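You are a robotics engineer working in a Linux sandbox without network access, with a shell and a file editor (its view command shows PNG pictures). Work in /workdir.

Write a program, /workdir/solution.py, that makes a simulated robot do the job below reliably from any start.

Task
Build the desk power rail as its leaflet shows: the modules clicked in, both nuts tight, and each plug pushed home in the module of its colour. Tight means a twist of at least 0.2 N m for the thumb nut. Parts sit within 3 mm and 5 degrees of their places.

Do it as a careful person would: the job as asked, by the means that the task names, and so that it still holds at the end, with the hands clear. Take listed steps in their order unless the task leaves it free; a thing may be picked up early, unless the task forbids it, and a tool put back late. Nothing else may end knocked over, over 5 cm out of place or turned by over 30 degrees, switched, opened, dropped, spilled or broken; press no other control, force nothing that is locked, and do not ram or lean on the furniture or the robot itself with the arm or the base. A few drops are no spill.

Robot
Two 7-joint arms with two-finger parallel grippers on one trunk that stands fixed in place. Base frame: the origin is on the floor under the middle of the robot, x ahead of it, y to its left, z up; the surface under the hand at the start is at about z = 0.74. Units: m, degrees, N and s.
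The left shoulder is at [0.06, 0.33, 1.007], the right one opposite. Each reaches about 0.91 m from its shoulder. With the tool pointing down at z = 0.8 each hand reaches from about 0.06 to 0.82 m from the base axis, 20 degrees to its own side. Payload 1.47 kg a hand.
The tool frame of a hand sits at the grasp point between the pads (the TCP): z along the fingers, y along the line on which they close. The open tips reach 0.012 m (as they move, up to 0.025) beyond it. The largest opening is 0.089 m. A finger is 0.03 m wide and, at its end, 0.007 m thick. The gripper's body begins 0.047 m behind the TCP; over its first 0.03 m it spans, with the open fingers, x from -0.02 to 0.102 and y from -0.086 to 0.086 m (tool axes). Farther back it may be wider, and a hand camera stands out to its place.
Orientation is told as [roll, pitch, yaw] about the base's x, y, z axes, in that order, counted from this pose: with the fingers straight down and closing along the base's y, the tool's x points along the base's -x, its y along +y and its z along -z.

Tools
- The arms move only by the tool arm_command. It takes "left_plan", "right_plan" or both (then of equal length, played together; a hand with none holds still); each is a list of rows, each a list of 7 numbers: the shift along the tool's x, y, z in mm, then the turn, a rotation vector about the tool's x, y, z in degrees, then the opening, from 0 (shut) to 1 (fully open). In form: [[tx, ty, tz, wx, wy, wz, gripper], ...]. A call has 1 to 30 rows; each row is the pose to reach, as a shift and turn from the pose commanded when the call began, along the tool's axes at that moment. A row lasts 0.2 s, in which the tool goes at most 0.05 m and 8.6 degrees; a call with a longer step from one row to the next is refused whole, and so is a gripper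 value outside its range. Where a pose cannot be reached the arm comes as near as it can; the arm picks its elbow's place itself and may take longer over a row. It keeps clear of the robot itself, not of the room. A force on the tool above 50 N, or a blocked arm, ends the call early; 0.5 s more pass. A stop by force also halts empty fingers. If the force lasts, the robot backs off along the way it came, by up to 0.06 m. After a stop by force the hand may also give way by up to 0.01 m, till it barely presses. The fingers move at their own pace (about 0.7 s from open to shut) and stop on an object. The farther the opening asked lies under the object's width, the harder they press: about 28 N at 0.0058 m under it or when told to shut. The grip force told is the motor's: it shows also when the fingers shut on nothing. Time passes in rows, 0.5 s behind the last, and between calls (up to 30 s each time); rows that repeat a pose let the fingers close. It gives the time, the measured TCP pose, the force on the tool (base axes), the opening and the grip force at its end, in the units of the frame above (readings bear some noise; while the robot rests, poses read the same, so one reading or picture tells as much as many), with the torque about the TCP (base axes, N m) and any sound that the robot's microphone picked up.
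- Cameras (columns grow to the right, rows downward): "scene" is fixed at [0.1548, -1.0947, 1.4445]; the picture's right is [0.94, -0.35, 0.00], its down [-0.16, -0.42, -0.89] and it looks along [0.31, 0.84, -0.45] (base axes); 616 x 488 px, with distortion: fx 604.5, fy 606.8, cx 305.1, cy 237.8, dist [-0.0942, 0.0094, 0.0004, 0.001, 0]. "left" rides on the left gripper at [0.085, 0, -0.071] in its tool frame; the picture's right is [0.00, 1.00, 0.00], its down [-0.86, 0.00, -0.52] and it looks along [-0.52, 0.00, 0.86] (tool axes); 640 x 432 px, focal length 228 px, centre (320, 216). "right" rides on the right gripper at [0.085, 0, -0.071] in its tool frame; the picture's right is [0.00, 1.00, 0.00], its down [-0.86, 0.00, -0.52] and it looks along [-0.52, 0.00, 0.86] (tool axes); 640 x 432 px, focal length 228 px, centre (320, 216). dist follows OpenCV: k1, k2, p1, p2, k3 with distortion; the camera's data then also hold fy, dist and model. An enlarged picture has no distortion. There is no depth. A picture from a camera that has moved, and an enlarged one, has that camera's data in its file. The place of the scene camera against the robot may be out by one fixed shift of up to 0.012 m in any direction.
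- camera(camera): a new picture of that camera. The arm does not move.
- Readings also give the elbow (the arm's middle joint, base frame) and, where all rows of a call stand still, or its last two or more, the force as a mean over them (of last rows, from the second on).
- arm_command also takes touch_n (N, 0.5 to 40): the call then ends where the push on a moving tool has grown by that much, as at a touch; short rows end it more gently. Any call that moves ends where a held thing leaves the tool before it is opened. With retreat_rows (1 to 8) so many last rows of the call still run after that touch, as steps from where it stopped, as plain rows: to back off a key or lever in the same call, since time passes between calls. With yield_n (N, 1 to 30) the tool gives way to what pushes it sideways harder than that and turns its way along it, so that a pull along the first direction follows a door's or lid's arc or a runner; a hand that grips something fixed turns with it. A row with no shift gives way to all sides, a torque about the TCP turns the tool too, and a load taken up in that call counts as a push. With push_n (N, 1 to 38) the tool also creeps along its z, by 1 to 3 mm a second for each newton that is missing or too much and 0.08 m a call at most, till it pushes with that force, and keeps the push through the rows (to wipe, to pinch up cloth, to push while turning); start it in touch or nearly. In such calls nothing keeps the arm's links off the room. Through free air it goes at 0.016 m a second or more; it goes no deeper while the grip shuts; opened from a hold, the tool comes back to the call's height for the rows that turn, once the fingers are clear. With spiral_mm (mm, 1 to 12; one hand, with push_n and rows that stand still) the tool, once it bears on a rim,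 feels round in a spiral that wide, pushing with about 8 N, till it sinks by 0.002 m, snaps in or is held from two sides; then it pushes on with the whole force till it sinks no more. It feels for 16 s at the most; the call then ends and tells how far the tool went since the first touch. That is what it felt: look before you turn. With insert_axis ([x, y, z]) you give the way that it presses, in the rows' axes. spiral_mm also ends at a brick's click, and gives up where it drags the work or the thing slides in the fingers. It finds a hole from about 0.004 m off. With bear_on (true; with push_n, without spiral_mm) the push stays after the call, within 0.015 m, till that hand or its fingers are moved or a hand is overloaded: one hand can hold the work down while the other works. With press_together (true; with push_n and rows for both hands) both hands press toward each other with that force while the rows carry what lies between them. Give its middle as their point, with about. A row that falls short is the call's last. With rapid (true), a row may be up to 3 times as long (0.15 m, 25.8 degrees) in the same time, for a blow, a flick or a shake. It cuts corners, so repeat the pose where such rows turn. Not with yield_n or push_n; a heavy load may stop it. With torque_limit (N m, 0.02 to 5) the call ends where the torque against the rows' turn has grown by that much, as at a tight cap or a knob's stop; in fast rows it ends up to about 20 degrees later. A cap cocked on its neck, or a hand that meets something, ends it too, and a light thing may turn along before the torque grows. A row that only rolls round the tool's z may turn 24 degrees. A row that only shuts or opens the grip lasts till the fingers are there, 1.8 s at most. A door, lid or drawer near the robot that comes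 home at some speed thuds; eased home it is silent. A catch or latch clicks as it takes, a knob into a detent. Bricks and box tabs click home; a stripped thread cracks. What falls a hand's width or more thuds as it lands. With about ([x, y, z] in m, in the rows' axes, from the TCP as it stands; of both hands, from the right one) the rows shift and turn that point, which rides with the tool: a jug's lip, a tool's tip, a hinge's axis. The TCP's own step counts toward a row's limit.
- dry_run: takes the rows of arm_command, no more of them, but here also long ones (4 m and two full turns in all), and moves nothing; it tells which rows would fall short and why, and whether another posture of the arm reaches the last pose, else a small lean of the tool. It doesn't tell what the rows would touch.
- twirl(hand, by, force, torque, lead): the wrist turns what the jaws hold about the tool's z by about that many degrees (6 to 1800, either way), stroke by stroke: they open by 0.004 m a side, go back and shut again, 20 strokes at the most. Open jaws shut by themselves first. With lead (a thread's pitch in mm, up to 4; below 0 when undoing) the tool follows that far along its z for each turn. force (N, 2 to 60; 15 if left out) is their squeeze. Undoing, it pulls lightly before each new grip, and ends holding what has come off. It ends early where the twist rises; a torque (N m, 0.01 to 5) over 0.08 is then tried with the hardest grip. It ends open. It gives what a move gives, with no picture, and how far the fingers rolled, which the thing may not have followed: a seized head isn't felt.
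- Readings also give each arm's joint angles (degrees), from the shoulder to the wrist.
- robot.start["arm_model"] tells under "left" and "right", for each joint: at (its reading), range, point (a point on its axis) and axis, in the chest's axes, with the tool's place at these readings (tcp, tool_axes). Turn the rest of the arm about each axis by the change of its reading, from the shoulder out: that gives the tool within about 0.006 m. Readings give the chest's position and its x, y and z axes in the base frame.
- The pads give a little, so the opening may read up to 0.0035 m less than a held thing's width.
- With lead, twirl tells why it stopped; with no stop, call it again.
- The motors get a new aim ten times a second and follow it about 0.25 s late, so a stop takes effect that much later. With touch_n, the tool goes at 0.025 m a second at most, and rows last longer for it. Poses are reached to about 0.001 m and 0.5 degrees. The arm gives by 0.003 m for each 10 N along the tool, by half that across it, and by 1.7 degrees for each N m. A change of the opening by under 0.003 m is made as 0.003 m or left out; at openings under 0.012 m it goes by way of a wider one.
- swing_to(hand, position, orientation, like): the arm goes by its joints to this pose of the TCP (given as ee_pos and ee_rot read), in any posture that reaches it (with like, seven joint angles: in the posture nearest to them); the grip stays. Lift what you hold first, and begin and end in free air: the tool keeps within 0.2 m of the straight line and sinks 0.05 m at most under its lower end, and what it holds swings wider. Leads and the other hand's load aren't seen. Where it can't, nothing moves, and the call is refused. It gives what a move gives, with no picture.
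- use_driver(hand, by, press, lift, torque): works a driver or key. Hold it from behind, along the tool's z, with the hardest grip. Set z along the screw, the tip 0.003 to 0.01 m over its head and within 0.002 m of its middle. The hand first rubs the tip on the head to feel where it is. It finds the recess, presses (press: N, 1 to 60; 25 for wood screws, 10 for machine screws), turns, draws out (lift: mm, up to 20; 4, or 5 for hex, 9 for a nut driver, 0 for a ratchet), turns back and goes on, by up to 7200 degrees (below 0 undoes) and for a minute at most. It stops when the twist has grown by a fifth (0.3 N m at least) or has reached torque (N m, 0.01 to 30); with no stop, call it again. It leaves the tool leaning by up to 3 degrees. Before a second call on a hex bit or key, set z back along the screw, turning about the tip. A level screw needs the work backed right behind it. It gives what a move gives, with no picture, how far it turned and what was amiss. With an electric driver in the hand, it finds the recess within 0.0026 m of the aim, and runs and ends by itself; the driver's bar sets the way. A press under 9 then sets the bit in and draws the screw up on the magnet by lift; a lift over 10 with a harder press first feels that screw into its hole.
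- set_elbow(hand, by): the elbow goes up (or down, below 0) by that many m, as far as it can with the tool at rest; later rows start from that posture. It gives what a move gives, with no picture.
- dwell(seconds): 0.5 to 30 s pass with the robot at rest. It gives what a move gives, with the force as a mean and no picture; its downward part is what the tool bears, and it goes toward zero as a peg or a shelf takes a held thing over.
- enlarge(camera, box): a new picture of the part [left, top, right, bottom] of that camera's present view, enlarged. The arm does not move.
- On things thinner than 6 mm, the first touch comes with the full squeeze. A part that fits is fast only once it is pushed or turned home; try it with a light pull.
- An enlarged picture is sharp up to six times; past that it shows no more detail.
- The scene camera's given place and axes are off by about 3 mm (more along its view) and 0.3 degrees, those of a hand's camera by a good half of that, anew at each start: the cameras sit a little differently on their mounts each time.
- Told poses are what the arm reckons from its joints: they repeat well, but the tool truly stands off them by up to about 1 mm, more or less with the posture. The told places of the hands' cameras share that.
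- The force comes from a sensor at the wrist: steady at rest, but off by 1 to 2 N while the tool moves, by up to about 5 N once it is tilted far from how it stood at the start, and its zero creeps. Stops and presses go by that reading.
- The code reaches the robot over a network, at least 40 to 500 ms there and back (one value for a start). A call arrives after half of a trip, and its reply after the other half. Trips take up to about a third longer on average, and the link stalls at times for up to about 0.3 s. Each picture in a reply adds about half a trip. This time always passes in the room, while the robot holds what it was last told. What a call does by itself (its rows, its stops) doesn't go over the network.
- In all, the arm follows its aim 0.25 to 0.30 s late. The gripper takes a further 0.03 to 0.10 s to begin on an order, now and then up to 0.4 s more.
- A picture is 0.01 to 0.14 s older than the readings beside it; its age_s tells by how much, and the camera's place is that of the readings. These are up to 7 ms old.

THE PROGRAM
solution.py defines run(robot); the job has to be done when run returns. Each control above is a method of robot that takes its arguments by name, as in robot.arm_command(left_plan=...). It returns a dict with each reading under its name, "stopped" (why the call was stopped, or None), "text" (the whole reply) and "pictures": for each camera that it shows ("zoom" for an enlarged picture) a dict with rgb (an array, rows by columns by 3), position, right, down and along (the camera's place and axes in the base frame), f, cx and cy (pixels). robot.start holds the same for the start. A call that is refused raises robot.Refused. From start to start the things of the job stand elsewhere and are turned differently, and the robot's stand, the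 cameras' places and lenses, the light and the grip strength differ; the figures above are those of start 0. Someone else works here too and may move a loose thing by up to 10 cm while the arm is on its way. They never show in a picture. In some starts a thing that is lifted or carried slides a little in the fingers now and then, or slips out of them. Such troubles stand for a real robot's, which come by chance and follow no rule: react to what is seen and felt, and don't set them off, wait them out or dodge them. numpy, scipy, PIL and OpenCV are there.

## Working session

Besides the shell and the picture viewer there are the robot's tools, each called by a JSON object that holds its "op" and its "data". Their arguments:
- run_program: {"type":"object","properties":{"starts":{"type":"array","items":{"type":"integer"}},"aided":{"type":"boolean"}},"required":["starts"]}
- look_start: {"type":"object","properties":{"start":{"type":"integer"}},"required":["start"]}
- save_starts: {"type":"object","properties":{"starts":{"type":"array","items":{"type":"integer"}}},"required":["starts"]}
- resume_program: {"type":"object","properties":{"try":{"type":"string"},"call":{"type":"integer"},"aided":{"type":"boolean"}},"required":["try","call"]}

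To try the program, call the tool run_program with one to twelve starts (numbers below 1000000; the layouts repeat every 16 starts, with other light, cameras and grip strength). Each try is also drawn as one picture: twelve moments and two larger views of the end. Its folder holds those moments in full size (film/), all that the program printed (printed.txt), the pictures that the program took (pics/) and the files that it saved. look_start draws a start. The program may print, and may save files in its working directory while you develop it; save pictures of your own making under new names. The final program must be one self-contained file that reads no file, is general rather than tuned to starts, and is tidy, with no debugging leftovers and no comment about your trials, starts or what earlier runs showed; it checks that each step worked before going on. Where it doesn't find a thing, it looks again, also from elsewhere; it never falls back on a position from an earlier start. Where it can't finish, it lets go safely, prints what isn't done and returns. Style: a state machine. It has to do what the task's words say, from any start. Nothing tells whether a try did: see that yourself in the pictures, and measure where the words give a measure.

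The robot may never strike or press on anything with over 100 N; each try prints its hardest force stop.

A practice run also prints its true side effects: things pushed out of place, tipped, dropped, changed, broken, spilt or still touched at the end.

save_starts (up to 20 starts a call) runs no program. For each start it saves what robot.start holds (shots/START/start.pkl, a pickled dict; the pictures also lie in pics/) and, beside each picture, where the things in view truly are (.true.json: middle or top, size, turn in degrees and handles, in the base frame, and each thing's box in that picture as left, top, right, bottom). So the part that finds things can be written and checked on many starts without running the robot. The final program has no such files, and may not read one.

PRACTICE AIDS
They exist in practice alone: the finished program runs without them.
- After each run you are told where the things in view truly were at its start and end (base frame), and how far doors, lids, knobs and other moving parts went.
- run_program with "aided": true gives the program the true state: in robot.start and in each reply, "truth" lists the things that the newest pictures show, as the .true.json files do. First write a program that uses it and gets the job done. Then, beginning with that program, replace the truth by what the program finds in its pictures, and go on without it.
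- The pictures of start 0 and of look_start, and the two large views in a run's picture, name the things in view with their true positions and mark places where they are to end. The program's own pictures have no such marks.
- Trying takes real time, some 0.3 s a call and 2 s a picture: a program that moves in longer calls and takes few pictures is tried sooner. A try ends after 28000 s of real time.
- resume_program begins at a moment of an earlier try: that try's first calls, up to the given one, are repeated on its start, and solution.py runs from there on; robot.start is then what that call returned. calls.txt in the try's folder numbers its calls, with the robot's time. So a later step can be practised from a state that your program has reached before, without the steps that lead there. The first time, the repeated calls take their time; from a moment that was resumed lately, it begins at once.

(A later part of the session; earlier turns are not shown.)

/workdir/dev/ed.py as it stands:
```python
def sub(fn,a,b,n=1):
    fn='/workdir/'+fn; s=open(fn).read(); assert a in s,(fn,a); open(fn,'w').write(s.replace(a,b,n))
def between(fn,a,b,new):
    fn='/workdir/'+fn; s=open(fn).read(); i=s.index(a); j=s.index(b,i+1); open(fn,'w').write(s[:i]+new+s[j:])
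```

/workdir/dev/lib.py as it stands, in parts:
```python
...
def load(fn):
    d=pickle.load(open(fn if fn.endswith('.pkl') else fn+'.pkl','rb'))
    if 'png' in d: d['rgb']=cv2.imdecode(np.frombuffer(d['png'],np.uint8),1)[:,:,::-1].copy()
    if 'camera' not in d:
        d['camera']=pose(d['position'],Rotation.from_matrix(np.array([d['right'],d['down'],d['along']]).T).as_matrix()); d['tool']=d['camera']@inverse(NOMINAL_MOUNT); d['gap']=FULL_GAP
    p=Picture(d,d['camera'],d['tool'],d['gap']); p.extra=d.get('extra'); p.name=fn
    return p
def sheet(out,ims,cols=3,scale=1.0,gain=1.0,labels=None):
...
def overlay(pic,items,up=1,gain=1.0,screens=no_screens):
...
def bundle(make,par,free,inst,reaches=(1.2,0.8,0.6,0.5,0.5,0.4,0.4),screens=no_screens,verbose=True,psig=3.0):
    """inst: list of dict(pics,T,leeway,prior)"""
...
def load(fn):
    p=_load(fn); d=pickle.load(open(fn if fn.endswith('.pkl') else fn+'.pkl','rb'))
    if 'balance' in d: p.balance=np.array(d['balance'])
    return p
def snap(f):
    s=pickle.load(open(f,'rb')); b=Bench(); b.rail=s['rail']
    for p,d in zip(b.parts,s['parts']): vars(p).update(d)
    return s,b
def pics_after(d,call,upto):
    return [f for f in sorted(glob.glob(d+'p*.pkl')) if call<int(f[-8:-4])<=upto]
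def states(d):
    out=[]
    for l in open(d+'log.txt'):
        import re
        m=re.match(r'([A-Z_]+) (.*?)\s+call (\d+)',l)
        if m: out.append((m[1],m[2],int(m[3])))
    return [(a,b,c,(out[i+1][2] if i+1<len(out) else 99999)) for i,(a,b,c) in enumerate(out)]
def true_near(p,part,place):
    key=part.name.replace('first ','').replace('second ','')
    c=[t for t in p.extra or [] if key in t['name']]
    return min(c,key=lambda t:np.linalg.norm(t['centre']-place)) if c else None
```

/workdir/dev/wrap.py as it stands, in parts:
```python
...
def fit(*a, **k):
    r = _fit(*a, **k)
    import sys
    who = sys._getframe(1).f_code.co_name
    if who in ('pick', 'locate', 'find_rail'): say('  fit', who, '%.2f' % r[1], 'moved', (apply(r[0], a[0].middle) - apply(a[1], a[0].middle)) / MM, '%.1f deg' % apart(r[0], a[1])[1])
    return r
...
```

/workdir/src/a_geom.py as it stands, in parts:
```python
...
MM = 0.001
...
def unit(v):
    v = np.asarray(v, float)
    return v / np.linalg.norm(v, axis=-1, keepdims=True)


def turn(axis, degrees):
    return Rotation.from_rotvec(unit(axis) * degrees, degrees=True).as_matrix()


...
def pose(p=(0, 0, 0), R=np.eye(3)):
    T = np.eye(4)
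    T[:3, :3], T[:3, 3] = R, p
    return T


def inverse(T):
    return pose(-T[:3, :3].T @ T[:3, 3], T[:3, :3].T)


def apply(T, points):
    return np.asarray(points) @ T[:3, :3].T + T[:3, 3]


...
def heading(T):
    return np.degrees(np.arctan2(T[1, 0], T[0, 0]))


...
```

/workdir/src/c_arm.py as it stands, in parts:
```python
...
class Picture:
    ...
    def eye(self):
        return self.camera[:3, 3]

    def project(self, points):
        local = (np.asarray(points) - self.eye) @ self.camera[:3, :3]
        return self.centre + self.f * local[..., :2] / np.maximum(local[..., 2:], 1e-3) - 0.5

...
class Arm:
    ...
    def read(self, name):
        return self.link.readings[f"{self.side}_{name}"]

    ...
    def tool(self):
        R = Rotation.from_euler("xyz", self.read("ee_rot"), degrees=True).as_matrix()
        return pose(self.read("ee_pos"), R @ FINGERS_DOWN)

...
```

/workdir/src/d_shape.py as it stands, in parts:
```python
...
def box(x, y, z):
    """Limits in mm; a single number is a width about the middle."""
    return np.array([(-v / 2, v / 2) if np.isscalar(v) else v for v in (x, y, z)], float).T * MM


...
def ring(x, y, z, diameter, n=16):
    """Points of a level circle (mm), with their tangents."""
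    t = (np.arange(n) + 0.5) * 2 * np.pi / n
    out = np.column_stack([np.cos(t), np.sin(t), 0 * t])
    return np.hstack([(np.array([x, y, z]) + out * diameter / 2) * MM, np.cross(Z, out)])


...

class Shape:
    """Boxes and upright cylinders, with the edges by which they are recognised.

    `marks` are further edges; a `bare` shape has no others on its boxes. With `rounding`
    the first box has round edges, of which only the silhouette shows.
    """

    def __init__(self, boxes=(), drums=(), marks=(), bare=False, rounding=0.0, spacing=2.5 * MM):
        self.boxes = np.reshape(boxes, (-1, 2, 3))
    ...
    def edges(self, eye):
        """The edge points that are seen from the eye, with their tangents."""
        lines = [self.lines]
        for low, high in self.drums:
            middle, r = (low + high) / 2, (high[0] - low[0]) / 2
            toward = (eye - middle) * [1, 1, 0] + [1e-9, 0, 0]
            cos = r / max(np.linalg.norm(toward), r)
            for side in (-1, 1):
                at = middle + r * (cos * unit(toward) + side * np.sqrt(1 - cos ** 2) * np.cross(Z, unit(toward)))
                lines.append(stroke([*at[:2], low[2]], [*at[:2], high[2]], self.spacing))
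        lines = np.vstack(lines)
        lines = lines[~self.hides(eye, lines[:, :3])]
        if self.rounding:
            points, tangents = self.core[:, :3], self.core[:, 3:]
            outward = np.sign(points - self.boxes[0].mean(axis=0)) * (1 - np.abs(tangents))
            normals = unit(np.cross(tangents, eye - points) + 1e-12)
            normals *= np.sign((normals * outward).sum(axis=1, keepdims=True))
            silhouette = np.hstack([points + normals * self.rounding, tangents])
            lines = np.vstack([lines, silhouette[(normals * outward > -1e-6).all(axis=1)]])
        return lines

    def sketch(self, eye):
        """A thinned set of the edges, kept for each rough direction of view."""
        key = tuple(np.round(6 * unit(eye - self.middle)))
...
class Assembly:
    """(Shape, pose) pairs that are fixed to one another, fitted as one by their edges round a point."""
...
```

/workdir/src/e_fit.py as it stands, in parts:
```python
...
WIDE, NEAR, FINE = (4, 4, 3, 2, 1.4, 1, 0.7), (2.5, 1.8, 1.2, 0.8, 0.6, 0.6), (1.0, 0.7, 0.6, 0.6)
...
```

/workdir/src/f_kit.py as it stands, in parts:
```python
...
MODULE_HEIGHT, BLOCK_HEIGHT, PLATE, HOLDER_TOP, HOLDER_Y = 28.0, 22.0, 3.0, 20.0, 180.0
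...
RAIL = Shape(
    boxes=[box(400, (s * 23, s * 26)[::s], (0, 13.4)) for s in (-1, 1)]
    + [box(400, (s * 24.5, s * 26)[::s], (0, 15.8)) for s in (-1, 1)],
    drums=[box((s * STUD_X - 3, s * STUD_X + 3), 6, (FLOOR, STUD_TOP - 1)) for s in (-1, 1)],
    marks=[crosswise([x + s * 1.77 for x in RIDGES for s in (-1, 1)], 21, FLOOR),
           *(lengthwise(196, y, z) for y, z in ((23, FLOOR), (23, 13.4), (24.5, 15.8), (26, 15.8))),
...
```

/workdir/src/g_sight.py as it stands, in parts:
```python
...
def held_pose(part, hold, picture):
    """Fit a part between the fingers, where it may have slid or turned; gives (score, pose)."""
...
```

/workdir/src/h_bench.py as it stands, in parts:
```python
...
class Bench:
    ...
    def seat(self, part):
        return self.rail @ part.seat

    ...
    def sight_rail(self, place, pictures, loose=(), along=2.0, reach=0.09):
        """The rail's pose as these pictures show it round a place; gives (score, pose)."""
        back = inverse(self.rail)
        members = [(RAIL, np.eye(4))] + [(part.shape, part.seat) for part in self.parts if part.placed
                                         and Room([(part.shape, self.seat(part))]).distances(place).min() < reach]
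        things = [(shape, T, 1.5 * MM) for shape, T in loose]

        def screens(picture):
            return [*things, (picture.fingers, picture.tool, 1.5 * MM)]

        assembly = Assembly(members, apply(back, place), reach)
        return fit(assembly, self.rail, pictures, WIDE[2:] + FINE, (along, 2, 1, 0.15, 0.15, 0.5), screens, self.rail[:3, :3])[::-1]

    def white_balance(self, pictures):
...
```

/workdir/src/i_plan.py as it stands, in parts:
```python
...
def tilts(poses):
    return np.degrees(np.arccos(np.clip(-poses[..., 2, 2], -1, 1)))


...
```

View /workdir/view/show.png

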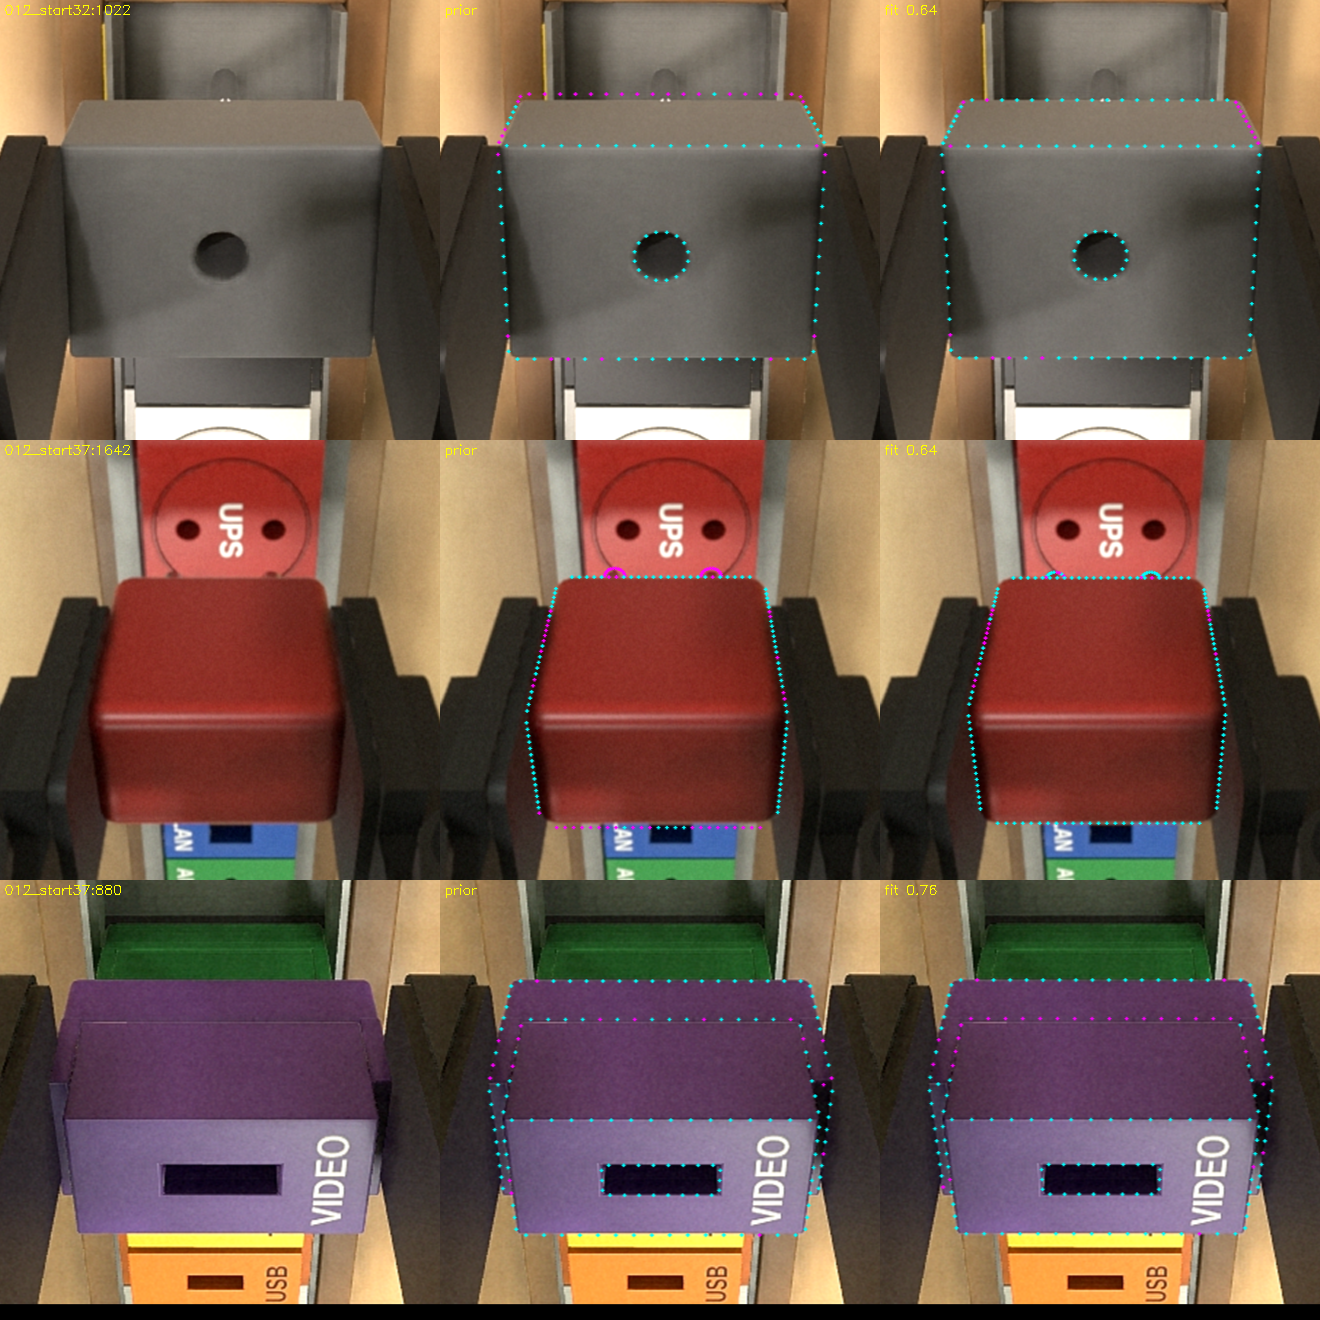

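```bash
cd /workdir && export OMP_NUM_THREADS=1 OPENBLAS_NUM_THREADS=1; cat >> dev/lib.py <<'E'
def true_rail(p,b):
    """rail origin from the truth of seated modules and plugs in the holder"""
    est=[]
    for q in b.parts:
        if q.kind=='module' and q.placed: off=q.seat[:3,3]
        elif q.kind=='plug' and not q.placed: off=np.array([q.stand,HOLDER_Y,0])*MM
        else: continue
        off=turn(Z,-90)@off; t=true_near(p,q,b.rail[:3,3]+off)
        if t is not None and np.linalg.norm((t['centre']-off-b.rail[:3,3])[:2])<0.006 and t['tilt']<4: est.append((t['centre']-off)[:2])
    return pose([*np.mean(est,0),0.758],turn(Z,-90)) if est else None
E
cat > dev/t22.py <<'E'
exec(open('/workdir/dev/lib.py').read())
np.set_printoptions(precision=1)
import collections
E=collections.defaultdict(list)
for d in sorted(glob.glob('/workdir/runs/%s*/'%sys.argv[1])):
    for st,name,c0,c1 in states(d):
        if st!='ALIGN' or (len(sys.argv)>2 and not any(a in name for a in sys.argv[2:])): continue
        s,b=snap(d+'s%04d_ALIGN.pkl'%c0); part=b.parts[s['move'][0]]; hold=s['move'][2]; goal=s['move'][5]
        fs=pics_after(d,c0,c1)
        if len(fs)<2: continue
        row=[]
        for k,f in enumerate(fs):
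            p=load(f); T0=p.tool@inverse(hold); sc,T=held_pose(part,hold,p); hold=inverse(T)@p.tool
            sr,rail=b.sight_rail(goal[:3,3],[p],[(part.shape,T)],0.01 if part.kind=='fascia' else 2.0)
            m=apply(T,part.shape.middle); t=true_near(p,part,m); tr=true_rail(p,b)
            if t is None or tr is None: continue
            R=p.tool[:3,:3]; e=(m-t['centre'])@R/MM; er=(apply(rail,part.seat[:3,3])-apply(tr,part.seat[:3,3]))@R/MM
            row.append(np.concatenate([e,er,e-er]))
        if row:
            r=np.mean(row,0); E[(part.kind if part.kind!='plug' else part.name)].append(r); E[d[-8:-1]+' arm%d'%s['move'][1]].append(r)
            if np.abs(r[6:8]).max()>1.2: print(d[-8:-1],c0,name,'part',r[:3],'rail',r[3:6],'rel',r[6:])
for k,v in sorted(E.items()): v=np.array(v); print('%-16s'%k,len(v),'median',np.median(v,0),'sd',v.std(0)[6:])
E
python3 dev/t22.py 012
```

```text
start32 93 switch module part [-0.9  0.4  1.1] rail [-1.1 -0.9  0.5] rel [0.2 1.3 0.6]
start32 359 blank module part [-1.8 -0.5  1.6] rail [-0.2  1.4  0.7] rel [-1.6 -1.9  0.9]
start32 428 usb module part [-0.6  0.3  1. ] rail [-0.9 -1.2  0.7] rel [0.3 1.5 0.3]
start32 500 phone module part [-1.5  0.5  0.7] rail [ 0.  -1.   0.6] rel [-1.5  1.5  0.2]
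start32 546 network module part [-0.8  0.   1.3] rail [-1.1 -1.7  0.6] rel [0.3 1.7 0.7]
start32 850 network module part [-1.1 -0.1  0.9] rail [-1.  -1.8  0.6] rel [-0.2  1.7  0.3]
start32 1020 first end block part [-2.5 -0.1  2.4] rail [-0.7 -0.2  0.5] rel [-1.7  0.   1.9]
start32 1040 first end block part [-3.9  0.2  4.1] rail [-1.1  0.9  0.6] rel [-2.8 -0.7  3.5]
start32 1227 red charger part [-1.9 -0.4  2.1] rail [-0.2 -0.7  0.5] rel [-1.7  0.3  1.6]
start33 120 second white socket module part [ 0.  -0.4  0.3] rail [-1.7 -0.2  0.3] rel [ 1.7 -0.2  0. ]
start33 407 network module part [-0.5 -0.1  1.3] rail [-0.6  1.5  0.9] rel [ 0.1 -1.6  0.4]
start33 586 first end block part [-3.9 -0.   4.2] rail [-0.5  0.   0.6] rel [-3.4 -0.   3.7]
start33 742 second thumb nut part [-0.  -0.2  0.1] rail [-1.4 -0.2  0.8] rel [ 1.3 -0.  -0.8]
start34 216 blank module part [-1.   0.8  0.9] rail [-0.4 -1.2  1.3] rel [-0.6  1.9 -0.4]
start34 263 usb module part [-0.6  0.8  0.5] rail [-0.3 -1.2  1.2] rel [-0.3  1.9 -0.7]
start34 312 phone module part [-0.8  0.8  1.3] rail [-0.4 -1.4  1. ] rel [-0.4  2.2  0.3]
start34 365 network module part [-1.6 -0.7  0.6] rail [-1.8  0.9  0.8] rel [ 0.2 -1.7 -0.3]
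start34 513 video module part [-0.8 -0.8  0.1] rail [-2.2  1.5  0.8] rel [ 1.4 -2.3 -0.7]
start34 550 first end block part [-0.9 -0.8  0.1] rail [-2.   0.5  0.8] rel [ 1.2 -1.3 -0.7]
start34 600 second end block part [-0.2  0.3  0.6] rail [ 0.4 -1.2  1.1] rel [-0.6  1.5 -0.5]
start34 631 fascia part [-0.1  0.9  0. ] rail [ 0.8 -0.5 -0.6] rel [-0.8  1.5  0.7]
start34 782 red charger part [-1.8 -1.2  0.9] rail [-0.6 -0.9  0.6] rel [-1.2 -0.3  0.4]
start37 450 blank module part [-1.8 -0.6  1.2] rail [ 0.4 -1.6  0.6] rel [-2.2  1.   0.6]
start37 559 phone module part [0.2 0.3 0.9] rail [-0.   1.8  0.5] rel [ 0.3 -1.4  0.4]
start37 690 phone module part [0.4 0.4 0.8] rail [0.1 2.  0.6] rel [ 0.3 -1.7  0.3]
start37 877 video module part [-2.  -0.   0.2] rail [-2.7  1.9 -0. ] rel [ 0.6 -1.9  0.2]
start37 1046 video module part [-2.2  0.2  0.1] rail [-2.5  1.4  0. ] rel [ 0.3 -1.3  0.1]
start37 1198 video module part [-1.9  0.3  0. ] rail [-1.3  2.2  0.1] rel [-0.6 -1.9 -0. ]
start37 1231 video module part [-2.4  0.3  0.7] rail [-1.3  2.3 -0.1] rel [-1.1 -1.9  0.8]
start37 1299 first end block part [0.5 0.1 0.4] rail [0.1 3.  0.5] rel [ 0.4 -2.9 -0.2]
start37 1329 second end block part [-2.   0.1  2.5] rail [ 0.6 -2.5  0.4] rel [-2.6  2.6  2.1]
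start37 1354 second end block part [-2.5 -0.   2.2] rail [ 0.3 -2.3  0.1] rel [-2.7  2.3  2. ]
start37 1380 second end block part [-0.1 -0.3  0. ] rail [ 0.4 -2.3  0.1] rel [-0.4  2.  -0.1]
start37 1444 second end block part [-2.7  0.4  1.2] rail [-0.2  2.2  0.2] rel [-2.6 -1.8  1. ]
start37 1470 second end block part [-5.3  0.2  3.1] rail [-0.3  2.3  0.2] rel [-5.  -2.1  2.9]
start37 1506 fascia part [1.1 0.6 0.1] rail [-0.2  1.9 -0.1] rel [ 1.4 -1.3  0.1]
start37 1640 red charger part [-2.8 -0.7  1.9] rail [-1.2 -1.  -0. ] rel [-1.7  0.3  1.9]
block            16 median [-0.7  0.1  1.1 -0.   0.4  0.6 -0.6 -0.   0.4] sd [1.7 1.5 1.5]
fascia           4 median [ 0.1  0.3  0.3 -0.3 -0.4  0.2  0.   0.2  0.4] sd [1.  1.  0.4]
module           51 median [-0.6  0.1  0.9 -0.6 -0.1  0.6  0.2  0.1  0.3] sd [0.7 1.2 0.4]
nut              8 median [-0.1 -0.1  0.1 -0.3 -0.4  0.6  0.2  0.1 -0.3] sd [0.7 0.4 0.5]
red charger      4 median [-1.9 -0.6  1.6 -0.7 -0.8  0.4 -1.4  0.3  1.2] sd [0.4 0.4 0.6]
start32 arm0     10 median [-0.9  0.1  0.8 -0.4 -0.1  0.6 -0.7 -0.   0.2] sd [1.2 1.  1. ]
start32 arm1     10 median [-0.7 -0.   1.  -0.8 -0.7  0.6  0.2  0.7  0.3] sd [0.6 0.6 0.5]
start33 arm0     6 median [-0.5  0.1  1.2 -0.8  0.   0.6  0.1 -0.1  0.5] sd [1.6 0.4 1.2]
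start33 arm1     13 median [-0.5 -0.1  0.9 -0.4 -0.2  0.7 -0.1 -0.   0.2] sd [0.7 0.8 0.4]
start34 arm0     15 median [-0.7 -0.6  0.6 -0.6 -1.   0.8  0.1  0.7 -0.2] sd [0.7 1.3 0.5]
start34 arm1     2 median [-0.4  0.2  0.7  0.1 -0.4  0.8 -0.6  0.6 -0.1] sd [0.1 0.9 0.4]
start37 arm0     15 median [ 0.3  0.4  0.8 -0.1  1.1  0.5  0.3 -0.7  0.3] sd [0.9 1.  0.6]
start37 arm1     12 median [-2.   0.1  0.5 -0.6  1.1  0.1 -0.5 -1.   0.6] sd [1.7 1.7 1. ]
```

```bash
cd /workdir && export OMP_NUM_THREADS=1 OPENBLAS_NUM_THREADS=1; cat > dev/t23.py <<'E'
exec(open('/workdir/dev/lib.py').read())
np.set_printoptions(precision=1)
ims=[];labs=[]
for a in sys.argv[1:]:
    run,n=a.split(':'); d=glob.glob('/workdir/runs/%s*/'%run)[0]; n=int(n)
    c0,c1=max((c,e) for st,_,c,e in states(d) if st=='ALIGN' and c<=n)
    s,b=snap(d+'s%04d_ALIGN.pkl'%c0); part=b.parts[s['move'][0]]; hold=s['move'][2]; goal=s['move'][5]
    p=load(pics_after(d,c0,c1)[-1]); sc,T=held_pose(part,hold,p)
    sr,rail=b.sight_rail(goal[:3,3],[p],[(part.shape,T)])
    print(a,'bench',b.rail[:3,3]/MM,'%.2f'%heading(b.rail),'sighted',apply(rail,part.seat[:3,3])/MM,'%.2f'%heading(rail),'part',apply(T,part.shape.middle)/MM,'tcp',p.tool[:3,3]/MM)
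    for t in p.extra:
        if abs(t['centre'][0]-0.53)<0.02 or 'stick' in t['name'] or 'charger' in t['name']: print('   ',t['name'],t['centre'],t['yaw'],t['tilt'])
    asm=Assembly([(RAIL,np.eye(4))]+[(q.shape,q.seat) for q in b.parts if q.placed],apply(inverse(b.rail),goal[:3,3]),0.09)
    scr=lambda _:[(p.fingers,p.tool,1.5*MM),(part.shape,T,1.5*MM)]
    g=min(3,170/np.percentile(p.rgb,70))
    ims+=[overlay(p,[(asm,rail)],1.5,g,scr)[:,150:810]]; labs+=[a]
sheet('show',ims,2,labels=labs)
E
python3 dev/t23.py 012_start37:1299 012_start34:312
```

```text
012_start37:1299 bench [529.3 115.7 757.7] -89.99 sighted [529.8 296.7 762.5] -89.96 part [530.2 296.4 819.7] tcp [530.  296.4 846.7]
    end block [0.53, 0.297, 0.82] 91.0 0
    switch module [0.533, 0.254, 0.779] -90.0 1
    white socket module [0.533, 0.161, 0.777] -90.0 1
    white socket module [0.533, 0.208, 0.777] -90.0 1
    red socket module [0.533, 0.116, 0.777] -90.0 1
    blank module [0.533, 0.082, 0.777] -90.0 0
    usb module [0.533, 0.058, 0.778] -90.0 2
    phone module [0.533, 0.035, 0.778] -90.0 1
    network module [0.533, 0.012, 0.778] -90.0 1
    audio module [0.533, -0.011, 0.778] -90.0 3
    video module [0.533, -0.035, 0.778] -90.0 6
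    red charger [0.712, 0.416, 0.787] -90.0 0
012_start34:312 bench [530.1  14.9 756.7] -90.24 sighted [529.5 -67.7 762. ] -90.08 part [529.6 -66.  811.8] tcp [529.5 -74.5 835.8]
    switch module [0.531, 0.153, 0.779] 91.0 0
    white socket module [0.531, 0.106, 0.778] -90.0 1
    white socket module [0.531, 0.06, 0.778] -90.0 2
    red socket module [0.531, 0.014, 0.778] -91.0 1
    blank module [0.531, -0.021, 0.778] -90.0 0
    usb module [0.531, -0.044, 0.778] -90.0 0
    phone module [0.529, -0.065, 0.813] -91.0 0
    network module [0.517, -0.437, 0.751] 21.0 90
    red charger [0.71, 0.315, 0.787] -90.0 0
```

View /workdir/view/show.png

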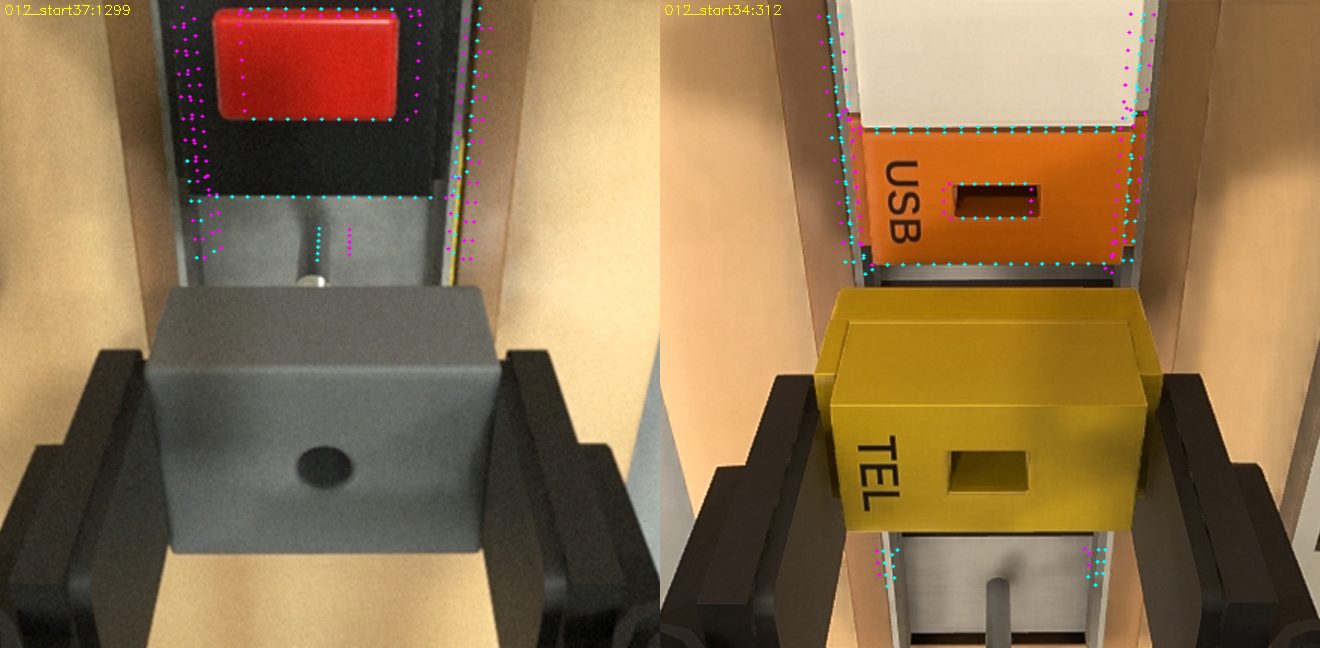

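```bash
cd /workdir && export OMP_NUM_THREADS=1 OPENBLAS_NUM_THREADS=1; ls runs/012_start37 | grep -v pkl; ls runs | tail -8; python3 - <<'E'
exec(open('/workdir/dev/ed.py').read())
sub('src/h_bench.py','''        assembly = Assembly(members, apply(back, place), reach)
        return fit(assembly, self.rail, pictures, WIDE[2:] + FINE, (along, 2, 1, 0.15, 0.15, 0.5), screens, self.rail[:3, :3])[::-1]
''','''        def fitted(start, reaches):
            return fit(assembly, start, pictures, reaches, (along, 2, 1, 0.15, 0.15, 0.5), screens, self.rail[:3, :3])[::-1]

        assembly = Assembly(members, apply(back, place), reach)
        rough = fitted(self.rail, WIDE)[1]
        across = [self.rail @ pose([apply(back, rough[:3, 3])[0], y * MM, 0]) for y in np.arange(-4, 4.1, 1)]
        return fitted(max((fitted(start, FINE[:3]) for start in across), key=first)[1], FINE)
''')
E
time python3 dev/t22.py 012; python3 -c "
import pickle
d=pickle.load(open('runs/012_start37/p1737.pkl','rb')) if 0 else None
import glob
print({t['name'] for f in glob.glob('runs/012_start37/p17*.pkl') for t in pickle.load(open(f,'rb'))['extra']})"
```

```text
calls.txt
film
film.png
log.txt
pics
printed.txt
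solution.py
010_start34
010_start37
011_start32
011_start33
012_start32
012_start33
012_start34
012_start37
start32 359 blank module part [-1.8 -0.5  1.6] rail [-0.2 -0.2  0.8] rel [-1.6 -0.2  0.8]
start32 1020 first end block part [-2.5 -0.1  2.4] rail [-0.9 -0.1  0.6] rel [-1.6 -0.   1.8]
start32 1040 first end block part [-3.9  0.2  4.1] rail [-1.2  0.8  0.8] rel [-2.7 -0.7  3.3]
start32 1227 red charger part [-1.9 -0.4  2.1] rail [-0.2 -0.8  0.5] rel [-1.7  0.3  1.6]
start33 120 second white socket module part [ 0.  -0.4  0.3] rail [-1.8 -0.2  0.3] rel [ 1.8 -0.2  0.1]
start33 586 first end block part [-3.9 -0.   4.2] rail [-1.   0.   0.8] rel [-2.9 -0.1  3.5]
start33 742 second thumb nut part [-0.  -0.2  0.1] rail [-1.5 -0.2  1.1] rel [ 1.5 -0.  -1.1]
start34 782 red charger part [-1.8 -1.2  0.9] rail [-0.5 -0.9  0.3] rel [-1.3 -0.3  0.7]
start37 1329 second end block part [-2.   0.1  2.5] rail [ 0.9  0.8 -0.1] rel [-2.8 -0.7  2.6]
start37 1354 second end block part [-2.5 -0.   2.2] rail [ 0.4 -0.5 -0.2] rel [-2.9  0.5  2.4]
start37 1444 second end block part [-2.7  0.4  1.2] rail [-0.9  0.6 -0.2] rel [-1.8 -0.2  1.3]
start37 1470 second end block part [-5.3  0.2  3.1] rail [-0.9  0.6 -0.1] rel [-4.4 -0.4  3.2]
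start37 1506 fascia part [1.1 0.6 0.1] rail [-0.2  0.  -0.5] rel [1.4 0.6 0.5]
start37 1640 red charger part [-2.8 -0.7  1.9] rail [-1.2 -1.  -0. ] rel [-1.6  0.3  1.9]
block            16 median [-0.7  0.1  1.1 -0.1  0.2  0.6 -0.7 -0.   0.4] sd [1.6 0.4 1.4]
fascia           4 median [ 0.1  0.3  0.3 -0.3 -0.1 -0.1  0.   0.2  0.7] sd [1.  0.2 0.4]
module           51 median [-0.6  0.1  0.9 -0.6 -0.1  0.6  0.2  0.1  0.2] sd [0.6 0.4 0.3]
nut              8 median [-0.1 -0.1  0.1 -0.2 -0.4  0.5  0.1  0.1 -0.2] sd [0.7 0.5 0.6]
red charger      4 median [-1.9 -0.6  1.6 -0.7 -0.8  0.3 -1.5  0.3  1.3] sd [0.4 0.4 0.5]
start32 arm0     10 median [-0.9  0.1  0.8 -0.6 -0.1  0.7 -0.  -0.1  0.2] sd [1.1 0.4 1. ]
start32 arm1     10 median [-0.7 -0.   1.  -0.9 -0.2  0.7  0.2  0.2  0.3] sd [0.6 0.3 0.5]
start33 arm0     6 median [-0.5  0.1  1.2 -0.9  0.   0.7  0.1 -0.1  0.5] sd [1.4 0.4 1.2]
start33 arm1     13 median [-0.5 -0.1  0.9 -0.3 -0.3  0.6 -0.1  0.3  0.3] sd [0.7 0.4 0.5]
start34 arm0     15 median [-0.7 -0.6  0.6 -0.5 -0.9  0.5 -0.   0.4  0.1] sd [0.7 0.4 0.5]
start34 arm1     2 median [-0.4  0.2  0.7  0.3  0.6  0.4 -0.7 -0.4  0.2] sd [0.1 0.1 0.3]
start37 arm0     15 median [ 0.3  0.4  0.8 -0.1 -0.1  0.6  0.4  0.3  0.1] sd [0.7 0.4 0.6]
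start37 arm1     12 median [-2.   0.1  0.5 -0.9  0.6 -0.1 -0.1 -0.4  0.7] sd [1.7 0.3 1.1]
{'white socket module', 'network module', 'blank module', 'rail fascia', 'end block', 'red charger', 'phone module', 'video module', 'red socket module', 'audio module', 'switch module', 'thumb nut', 'usb module'}
real	0m49.771s
user	0m49.518s
sys	0m0.227s
```

```bash
cd /workdir && export OMP_NUM_THREADS=1 OPENBLAS_NUM_THREADS=1; python3 - <<'E'
exec(open('/workdir/dev/ed.py').read())
sub('src/d_shape.py','''            silhouette = np.hstack([points + normals * self.rounding, tangents])
            lines = np.vstack([lines, silhouette[(normals * outward > -1e-6).all(axis=1)]])
''','''            silhouette = np.hstack([points + normals * self.rounding, tangents])
            lines = np.vstack([lines, silhouette[(normals * outward > -1e-6).all(axis=1)]])
            if RIDGE[0]:
                ridges = np.hstack([points + unit(outward) * self.rounding, tangents])
                lines = np.vstack([lines, ridges[(unit(eye - points) * outward + (outward == 0) > 0.15).all(axis=1)]])
''')
sub('src/d_shape.py','class Shape:','RIDGE = [True]\nclass Shape:')
E
cat > dev/t24.py <<'E'
exec(open('/workdir/dev/lib.py').read())
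np.set_printoptions(precision=2)
which=sys.argv[1]; RIDGE[0]=sys.argv[2]=='1'
inst=[]
for d in sorted(glob.glob('/workdir/runs/012*/')):
    S=states(d); seen=set()
    for i,(st,name,c0,c1) in enumerate(S):
        if st!='ALIGN' or which not in name or name in seen: continue
        seen.add(name)
        s,b=snap(d+'s%04d_ALIGN.pkl'%c0); part=b.parts[s['move'][0]]; hold=s['move'][2]
        p=load(pics_after(d,c0,c1)[0]); T0=p.tool@inverse(hold)
        inst.append(dict(pics=[p],T=T0,prior=T0,leeway=[0.6,0.6,0.4,0.7,0.7,0.7],tag='held'))
        j=max(k for k in range(i) if S[k][0]=='LOCATE'); s2,b2=snap(d+'s%04d_PLAN.pkl'%S[j][3]); T=b2.parts[s['move'][0]].pose
        ps=[load(f) for f in pics_after(d,S[j][2],S[j][3])+pics_after(d,S[i-1][2],S[i-1][3])]
        inst.append(dict(pics=ps,T=T,prior=T,leeway=[3,3,0.7,0.7,0.7,3],tag='free'))
scr=lambda p:[(p.fingers,p.tool,-0.3*MM)]
pins={'usb':box(4.5,12,(-10,0)),'tester':box(8,11.6,(-12,0)),'video':box(4.5,14,(-10,0))}
if which=='block': make=lambda x,y,z,r,h: Shape([box(x,y,(0,z))],marks=[ring(0,0,zz,h) for zz in (0,z)],rounding=r*MM); par=dict(x=34,y=45,z=22,r=1.2,h=7.7)
elif which=='charger': make=lambda x,y,z,r: Shape([box(x,y,(0,z))],rounding=r*MM); par=dict(x=24,y=36,z=34,r=2.5)
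else:
    bb=part.shape.boxes[0]; make=lambda x,y,z,r: Shape([box(x,y,(0,z))],rounding=r*MM); par=dict(x=2*bb[1,0]/MM,y=2*bb[1,1]/MM,z=bb[1,2]/MM,r=2)
for free in (list(par),[k for k in par if k!='z'],['r']):
    I=[dict(i) for i in inst]
    bundle(make,par,free,I,screens=scr)
    print('   held shift',np.mean([(inverse(i['pics'][0].tool)@i['T']-inverse(i['pics'][0].tool)@i['prior'])[:3,3]/MM for i in I if i['tag']=='held'],0),'scores %.2f %.2f'%tuple(np.mean([i['score'] for i in I if i['tag']==t]) for t in ('held','free')))
E
for w in block charger "usb stick" tester "video stick"; do for r in 0 1; do echo $w ridge $r; python3 dev/t24.py "$w" $r; done; done
```

```text
block ridge 0
{'x': (33.48, 0.09), 'y': (44.66, 0.08), 'z': (21.9, 0.16), 'r': (0.44, 0.19), 'h': (7.64, 0.08)} score 0.56
   held shift [-0.2   0.04 -0.03] scores 0.53 0.59
{'x': (33.5, 0.09), 'y': (44.67, 0.08), 'r': (0.52, 0.16), 'h': (7.64, 0.08)} score 0.56
   held shift [-0.18  0.04 -0.01] scores 0.53 0.59
{'r': (1.32, 0.08)} score 0.55
   held shift [-0.19  0.04 -0.04] scores 0.51 0.59
block ridge 1
{'x': (33.7, 0.08), 'y': (44.65, 0.08), 'z': (21.85, 0.12), 'r': (0.45, 0.16), 'h': (7.61, 0.08)} score 0.59
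   held shift [-0.22  0.04 -0.04] scores 0.56 0.61
{'x': (33.76, 0.08), 'y': (44.68, 0.08), 'r': (0.56, 0.15), 'h': (7.61, 0.08)} score 0.59
   held shift [-0.19  0.04  0.01] scores 0.56 0.61
{'r': (1.09, 0.06)} score 0.57
   held shift [-0.2   0.02 -0.03] scores 0.53 0.61
charger ridge 0
{'x': (24.16, 0.34), 'y': (36.01, 0.16), 'z': (34.37, 0.35), 'r': (3.79, 0.64)} score 0.70
   held shift [ 0.04 -0.03  0.04] scores 0.72 0.68
{'x': (23.91, 0.28), 'y': (35.87, 0.12), 'r': (3.17, 0.38)} score 0.70
   held shift [-0.07 -0.03 -0.01] scores 0.72 0.68
{'r': (3.34, 0.08)} score 0.69
   held shift [-0.11 -0.03 -0.  ] scores 0.71 0.68
charger ridge 1
{'x': (24.27, 0.35), 'y': (36.09, 0.16), 'z': (34.81, 0.29), 'r': (4.34, 0.63)} score 0.67
   held shift [ 0.12 -0.05  0.13] scores 0.71 0.63
{'x': (23.65, 0.25), 'y': (35.8, 0.11), 'r': (2.92, 0.34)} score 0.65
   held shift [-0.12 -0.03  0.02] scores 0.71 0.60
{'r': (3.38, 0.08)} score 0.65
   held shift [-0.11 -0.03 -0.03] scores 0.70 0.59
usb stick ridge 0
{'x': (8.88, 0.21), 'y': (17.57, 0.13), 'z': (27.33, 0.47), 'r': (2.58, 0.53)} score 0.68
   held shift [-0.01 -0.02  0.  ] scores 0.75 0.61
{'x': (8.7, 0.2), 'y': (17.46, 0.11), 'r': (1.78, 0.29)} score 0.67
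   held shift [-0.24 -0.03 -0.11] scores 0.74 0.59
{'r': (1.95, 0.15)} score 0.64
   held shift [-0.25  0.01 -0.09] scores 0.69 0.59
usb stick ridge 1
{'x': (8.85, 0.21), 'y': (17.59, 0.12), 'z': (27.41, 0.31), 'r': (2.63, 0.44)} score 0.65
   held shift [ 0.02 -0.02  0.01] scores 0.74 0.55
{'x': (8.61, 0.2), 'y': (17.46, 0.11), 'r': (1.71, 0.29)} score 0.60
   held shift [-0.24 -0.03 -0.11] scores 0.67 0.52
{'r': (2.03, 0.15)} score 0.57
   held shift [-0.25  0.01 -0.1 ] scores 0.62 0.52
tester ridge 0
tester ridge 1
video stick ridge 0
{'x': (11.38, 0.52), 'y': (25.48, 0.19), 'z': (40.64, 0.47), 'r': (2.63, 0.93)} score 0.62
   held shift [ 0.01 -0.07  0.  ] scores 0.60 0.65
{'x': (10.79, 0.51), 'y': (25.24, 0.16), 'r': (1.33, 0.74)} score 0.59
   held shift [-0.1  -0.07 -0.04] scores 0.56 0.62
{'r': (2.95, 0.11)} score 0.60
   held shift [-0.19 -0.05  0.  ] scores 0.56 0.65
video stick ridge 1
{'x': (11.26, 0.52), 'y': (25.49, 0.2), 'z': (40.93, 0.35), 'r': (2.72, 0.95)} score 0.60
   held shift [ 0.08 -0.07  0.05] scores 0.53 0.67
{'x': (10.01, 0.32), 'y': (25.02, 0.13), 'r': (0.27, 0.51)} score 0.51
   held shift [-0.03 -0.07  0.03] scores 0.44 0.58
{'r': (3.02, 0.11)} score 0.55
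   held shift [-0.18 -0.05 -0.02] scores 0.53 0.56Traceback (most recent call last):
  File "/workdir/dev/t24.py", line 11, in <module>
    p=load(pics_after(d,c0,c1)[0]); T0=p.tool@inverse(hold)
           ~~~~~~~~~~~~~~~~~~~^^^
IndexError: list index out of range
Traceback (most recent call last):
  File "/workdir/dev/t24.py", line 11, in <module>
    p=load(pics_after(d,c0,c1)[0]); T0=p.tool@inverse(hold)
           ~~~~~~~~~~~~~~~~~~~^^^
IndexError: list index out of range
```

```bash
cd /workdir && export OMP_NUM_THREADS=1 OPENBLAS_NUM_THREADS=1; cat > dev/t25.py <<'E'
exec(open('/workdir/dev/lib.py').read())
np.set_printoptions(precision=2)
ims=[];labs=[]
for d in sorted(glob.glob('/workdir/runs/012*/')):
    S=states(d); seen=set()
    for i,(st,name,c0,c1) in enumerate(S):
        if st!='ALIGN' or sys.argv[1] not in name or name in seen: continue
        seen.add(name)
        s,b=snap(d+'s%04d_ALIGN.pkl'%c0); part=b.parts[s['move'][0]]; hold=s['move'][2]
        p=load(pics_after(d,c0,c1)[0]); T0=p.tool@inverse(hold)
        scr=lambda _:[(p.fingers,p.tool,-0.3*MM)]
        c=p.project(apply(T0,part.shape.middle)); r=int(p.f*part.shape.radius*1.05/np.linalg.norm(apply(T0,part.shape.middle)-p.eye)); up=220/r
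        M=np.array([[1,0,220-c[0]*up],[0,1,190-c[1]*up]]); g=min(3,190/np.percentile(p.rgb,70))
        ims.append(cv2.warpAffine(overlay(p,[(part.shape,T0)],up,g,scr),M,(440,380))); labs.append(d[-8:]+p.name[-9:-4]+' lean %.0f'%tilts(p.tool))
sheet('show',ims,3,labels=labs)
E
python3 dev/t25.py block
```

```text
(no output)
```

View /workdir/view/show.png

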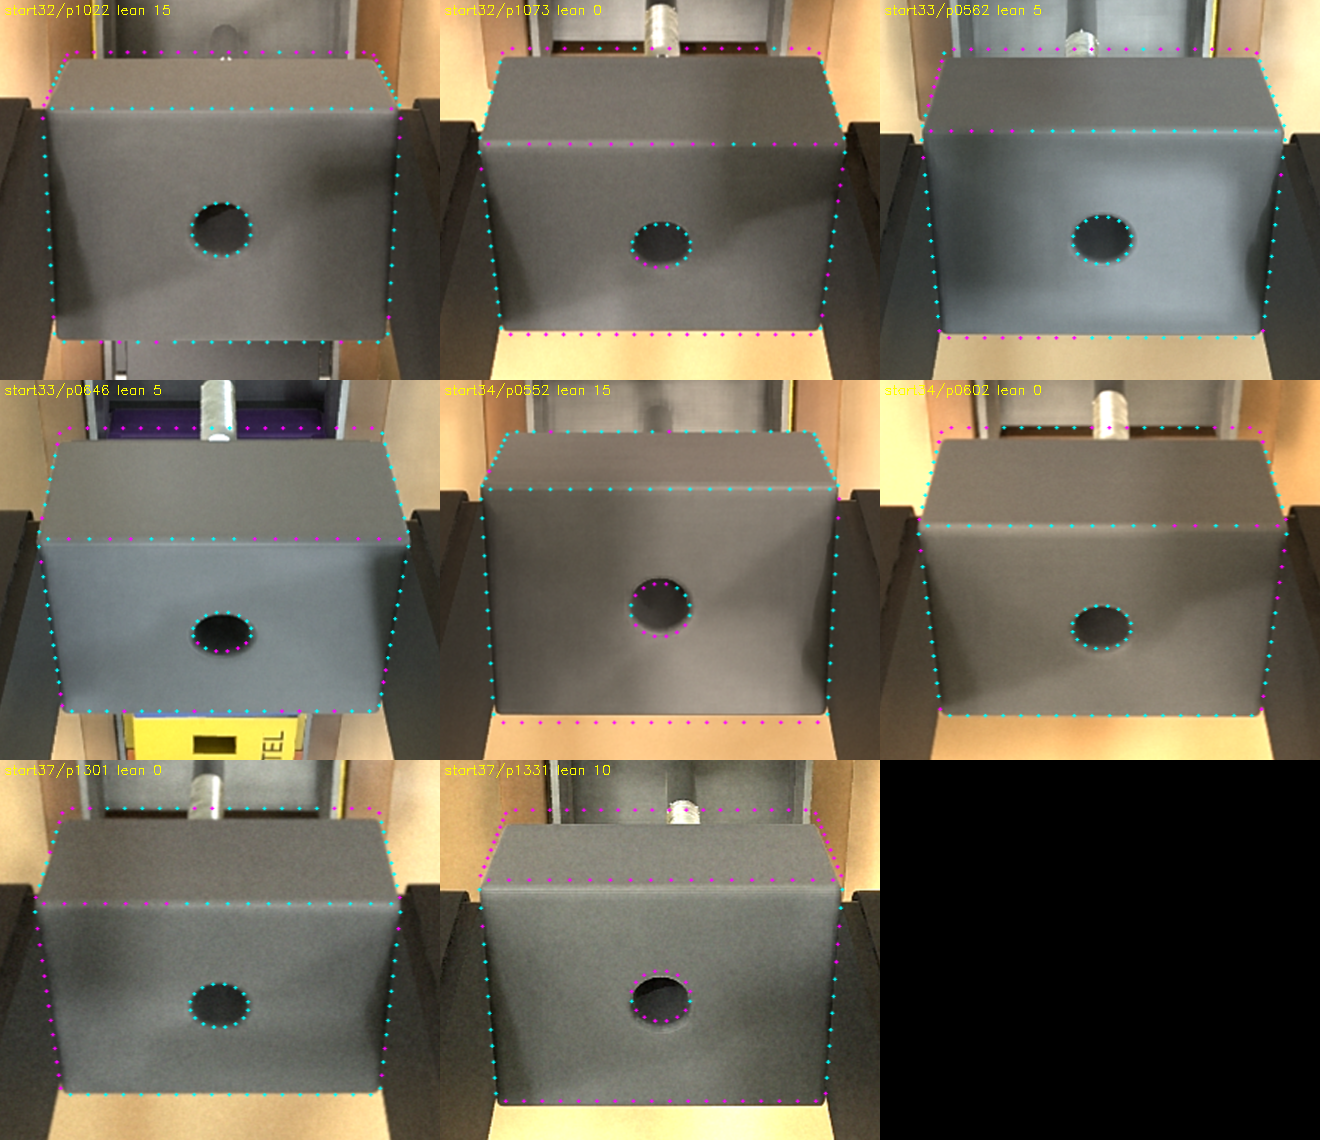

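```bash
cd /workdir && export OMP_NUM_THREADS=1 OPENBLAS_NUM_THREADS=1; python3 - <<'E'
s=open('/workdir/dev/t24.py').read()
s=s.replace("if which=='block': make=lambda x,y,z,r,h: Shape([box(x,y,(0,z))],marks=[ring(0,0,zz,h) for zz in (0,z)],rounding=r*MM); par=dict(x=34,y=45,z=22,r=1.2,h=7.7)",
"if which=='block': make=lambda x,y,z,r,h: Shape([box(x,y,(r,z))],marks=[ring(0,0,zz,h) for zz in (0,z)]); par=dict(x=33.6,y=44.6,z=22,r=2.4,h=7.7)")
s=s.replace("        seen.add(name)\n","        if not pics_after(d,c0,c1): continue\n        seen.add(name)\n")
open('/workdir/dev/t24.py','w').write(s)
E
python3 dev/t24.py block 0; python3 dev/t24.py tester 0;  python3 dev/t24.py tester 1; python3 - <<'E'
import json,glob,collections
c=collections.Counter()
for f in glob.glob('/workdir/shots/*/pics/*scene*.true.json'):
    j=json.load(open(f)); j=j if isinstance(j,list) else j.get('things',j)
    for t in j:
        if 'block' in t['name'] or 'nut' in t['name']: c[t['name'],t.get('tilt')]+=1
print(c)
E
python3 dev/t25.py stick
```

```text
{'x': (33.45, 0.05), 'y': (44.48, 0.06), 'z': (21.9, 0.17), 'r': (2.15, 0.23), 'h': (7.59, 0.08)} score 0.63
   held shift [-0.13  0.02 -0.  ] scores 0.61 0.65
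{'x': (33.45, 0.05), 'y': (44.48, 0.06), 'r': (2.25, 0.16), 'h': (7.59, 0.08)} score 0.63
   held shift [-0.08  0.01  0.02] scores 0.61 0.65
{'r': (2.53, 0.14)} score 0.62
   held shift [-0.08  0.02  0.05] scores 0.60 0.64
{'x': (13.32, 0.12), 'y': (15.38, 0.12), 'z': (29.11, 0.34), 'r': (1.88, 0.35)} score 0.73
   held shift [ 0.1  -0.02  0.1 ] scores 0.74 0.71
{'x': (13.25, 0.11), 'y': (15.3, 0.12), 'r': (1.33, 0.21)} score 0.68
   held shift [-0.04 -0.02  0.01] scores 0.73 0.63
{'r': (2.2, 0.16)} score 0.61
   held shift [0.05 0.08 0.01] scores 0.57 0.64
{'x': (13.31, 0.12), 'y': (15.37, 0.12), 'z': (28.92, 0.28), 'r': (1.77, 0.31)} score 0.64
   held shift [ 0.11 -0.03  0.09] scores 0.68 0.60
{'x': (13.25, 0.11), 'y': (15.28, 0.12), 'r': (1.34, 0.21)} score 0.62
   held shift [-0.02 -0.02  0.02] scores 0.68 0.56
{'r': (2.26, 0.16)} score 0.54
   held shift [-0.01  0.08 -0.02] scores 0.52 0.57
Counter({('end block', 0): 32, ('thumb nut', 0): 29, ('thumb nut', 180): 2, ('thumb nut', 64): 1})
```

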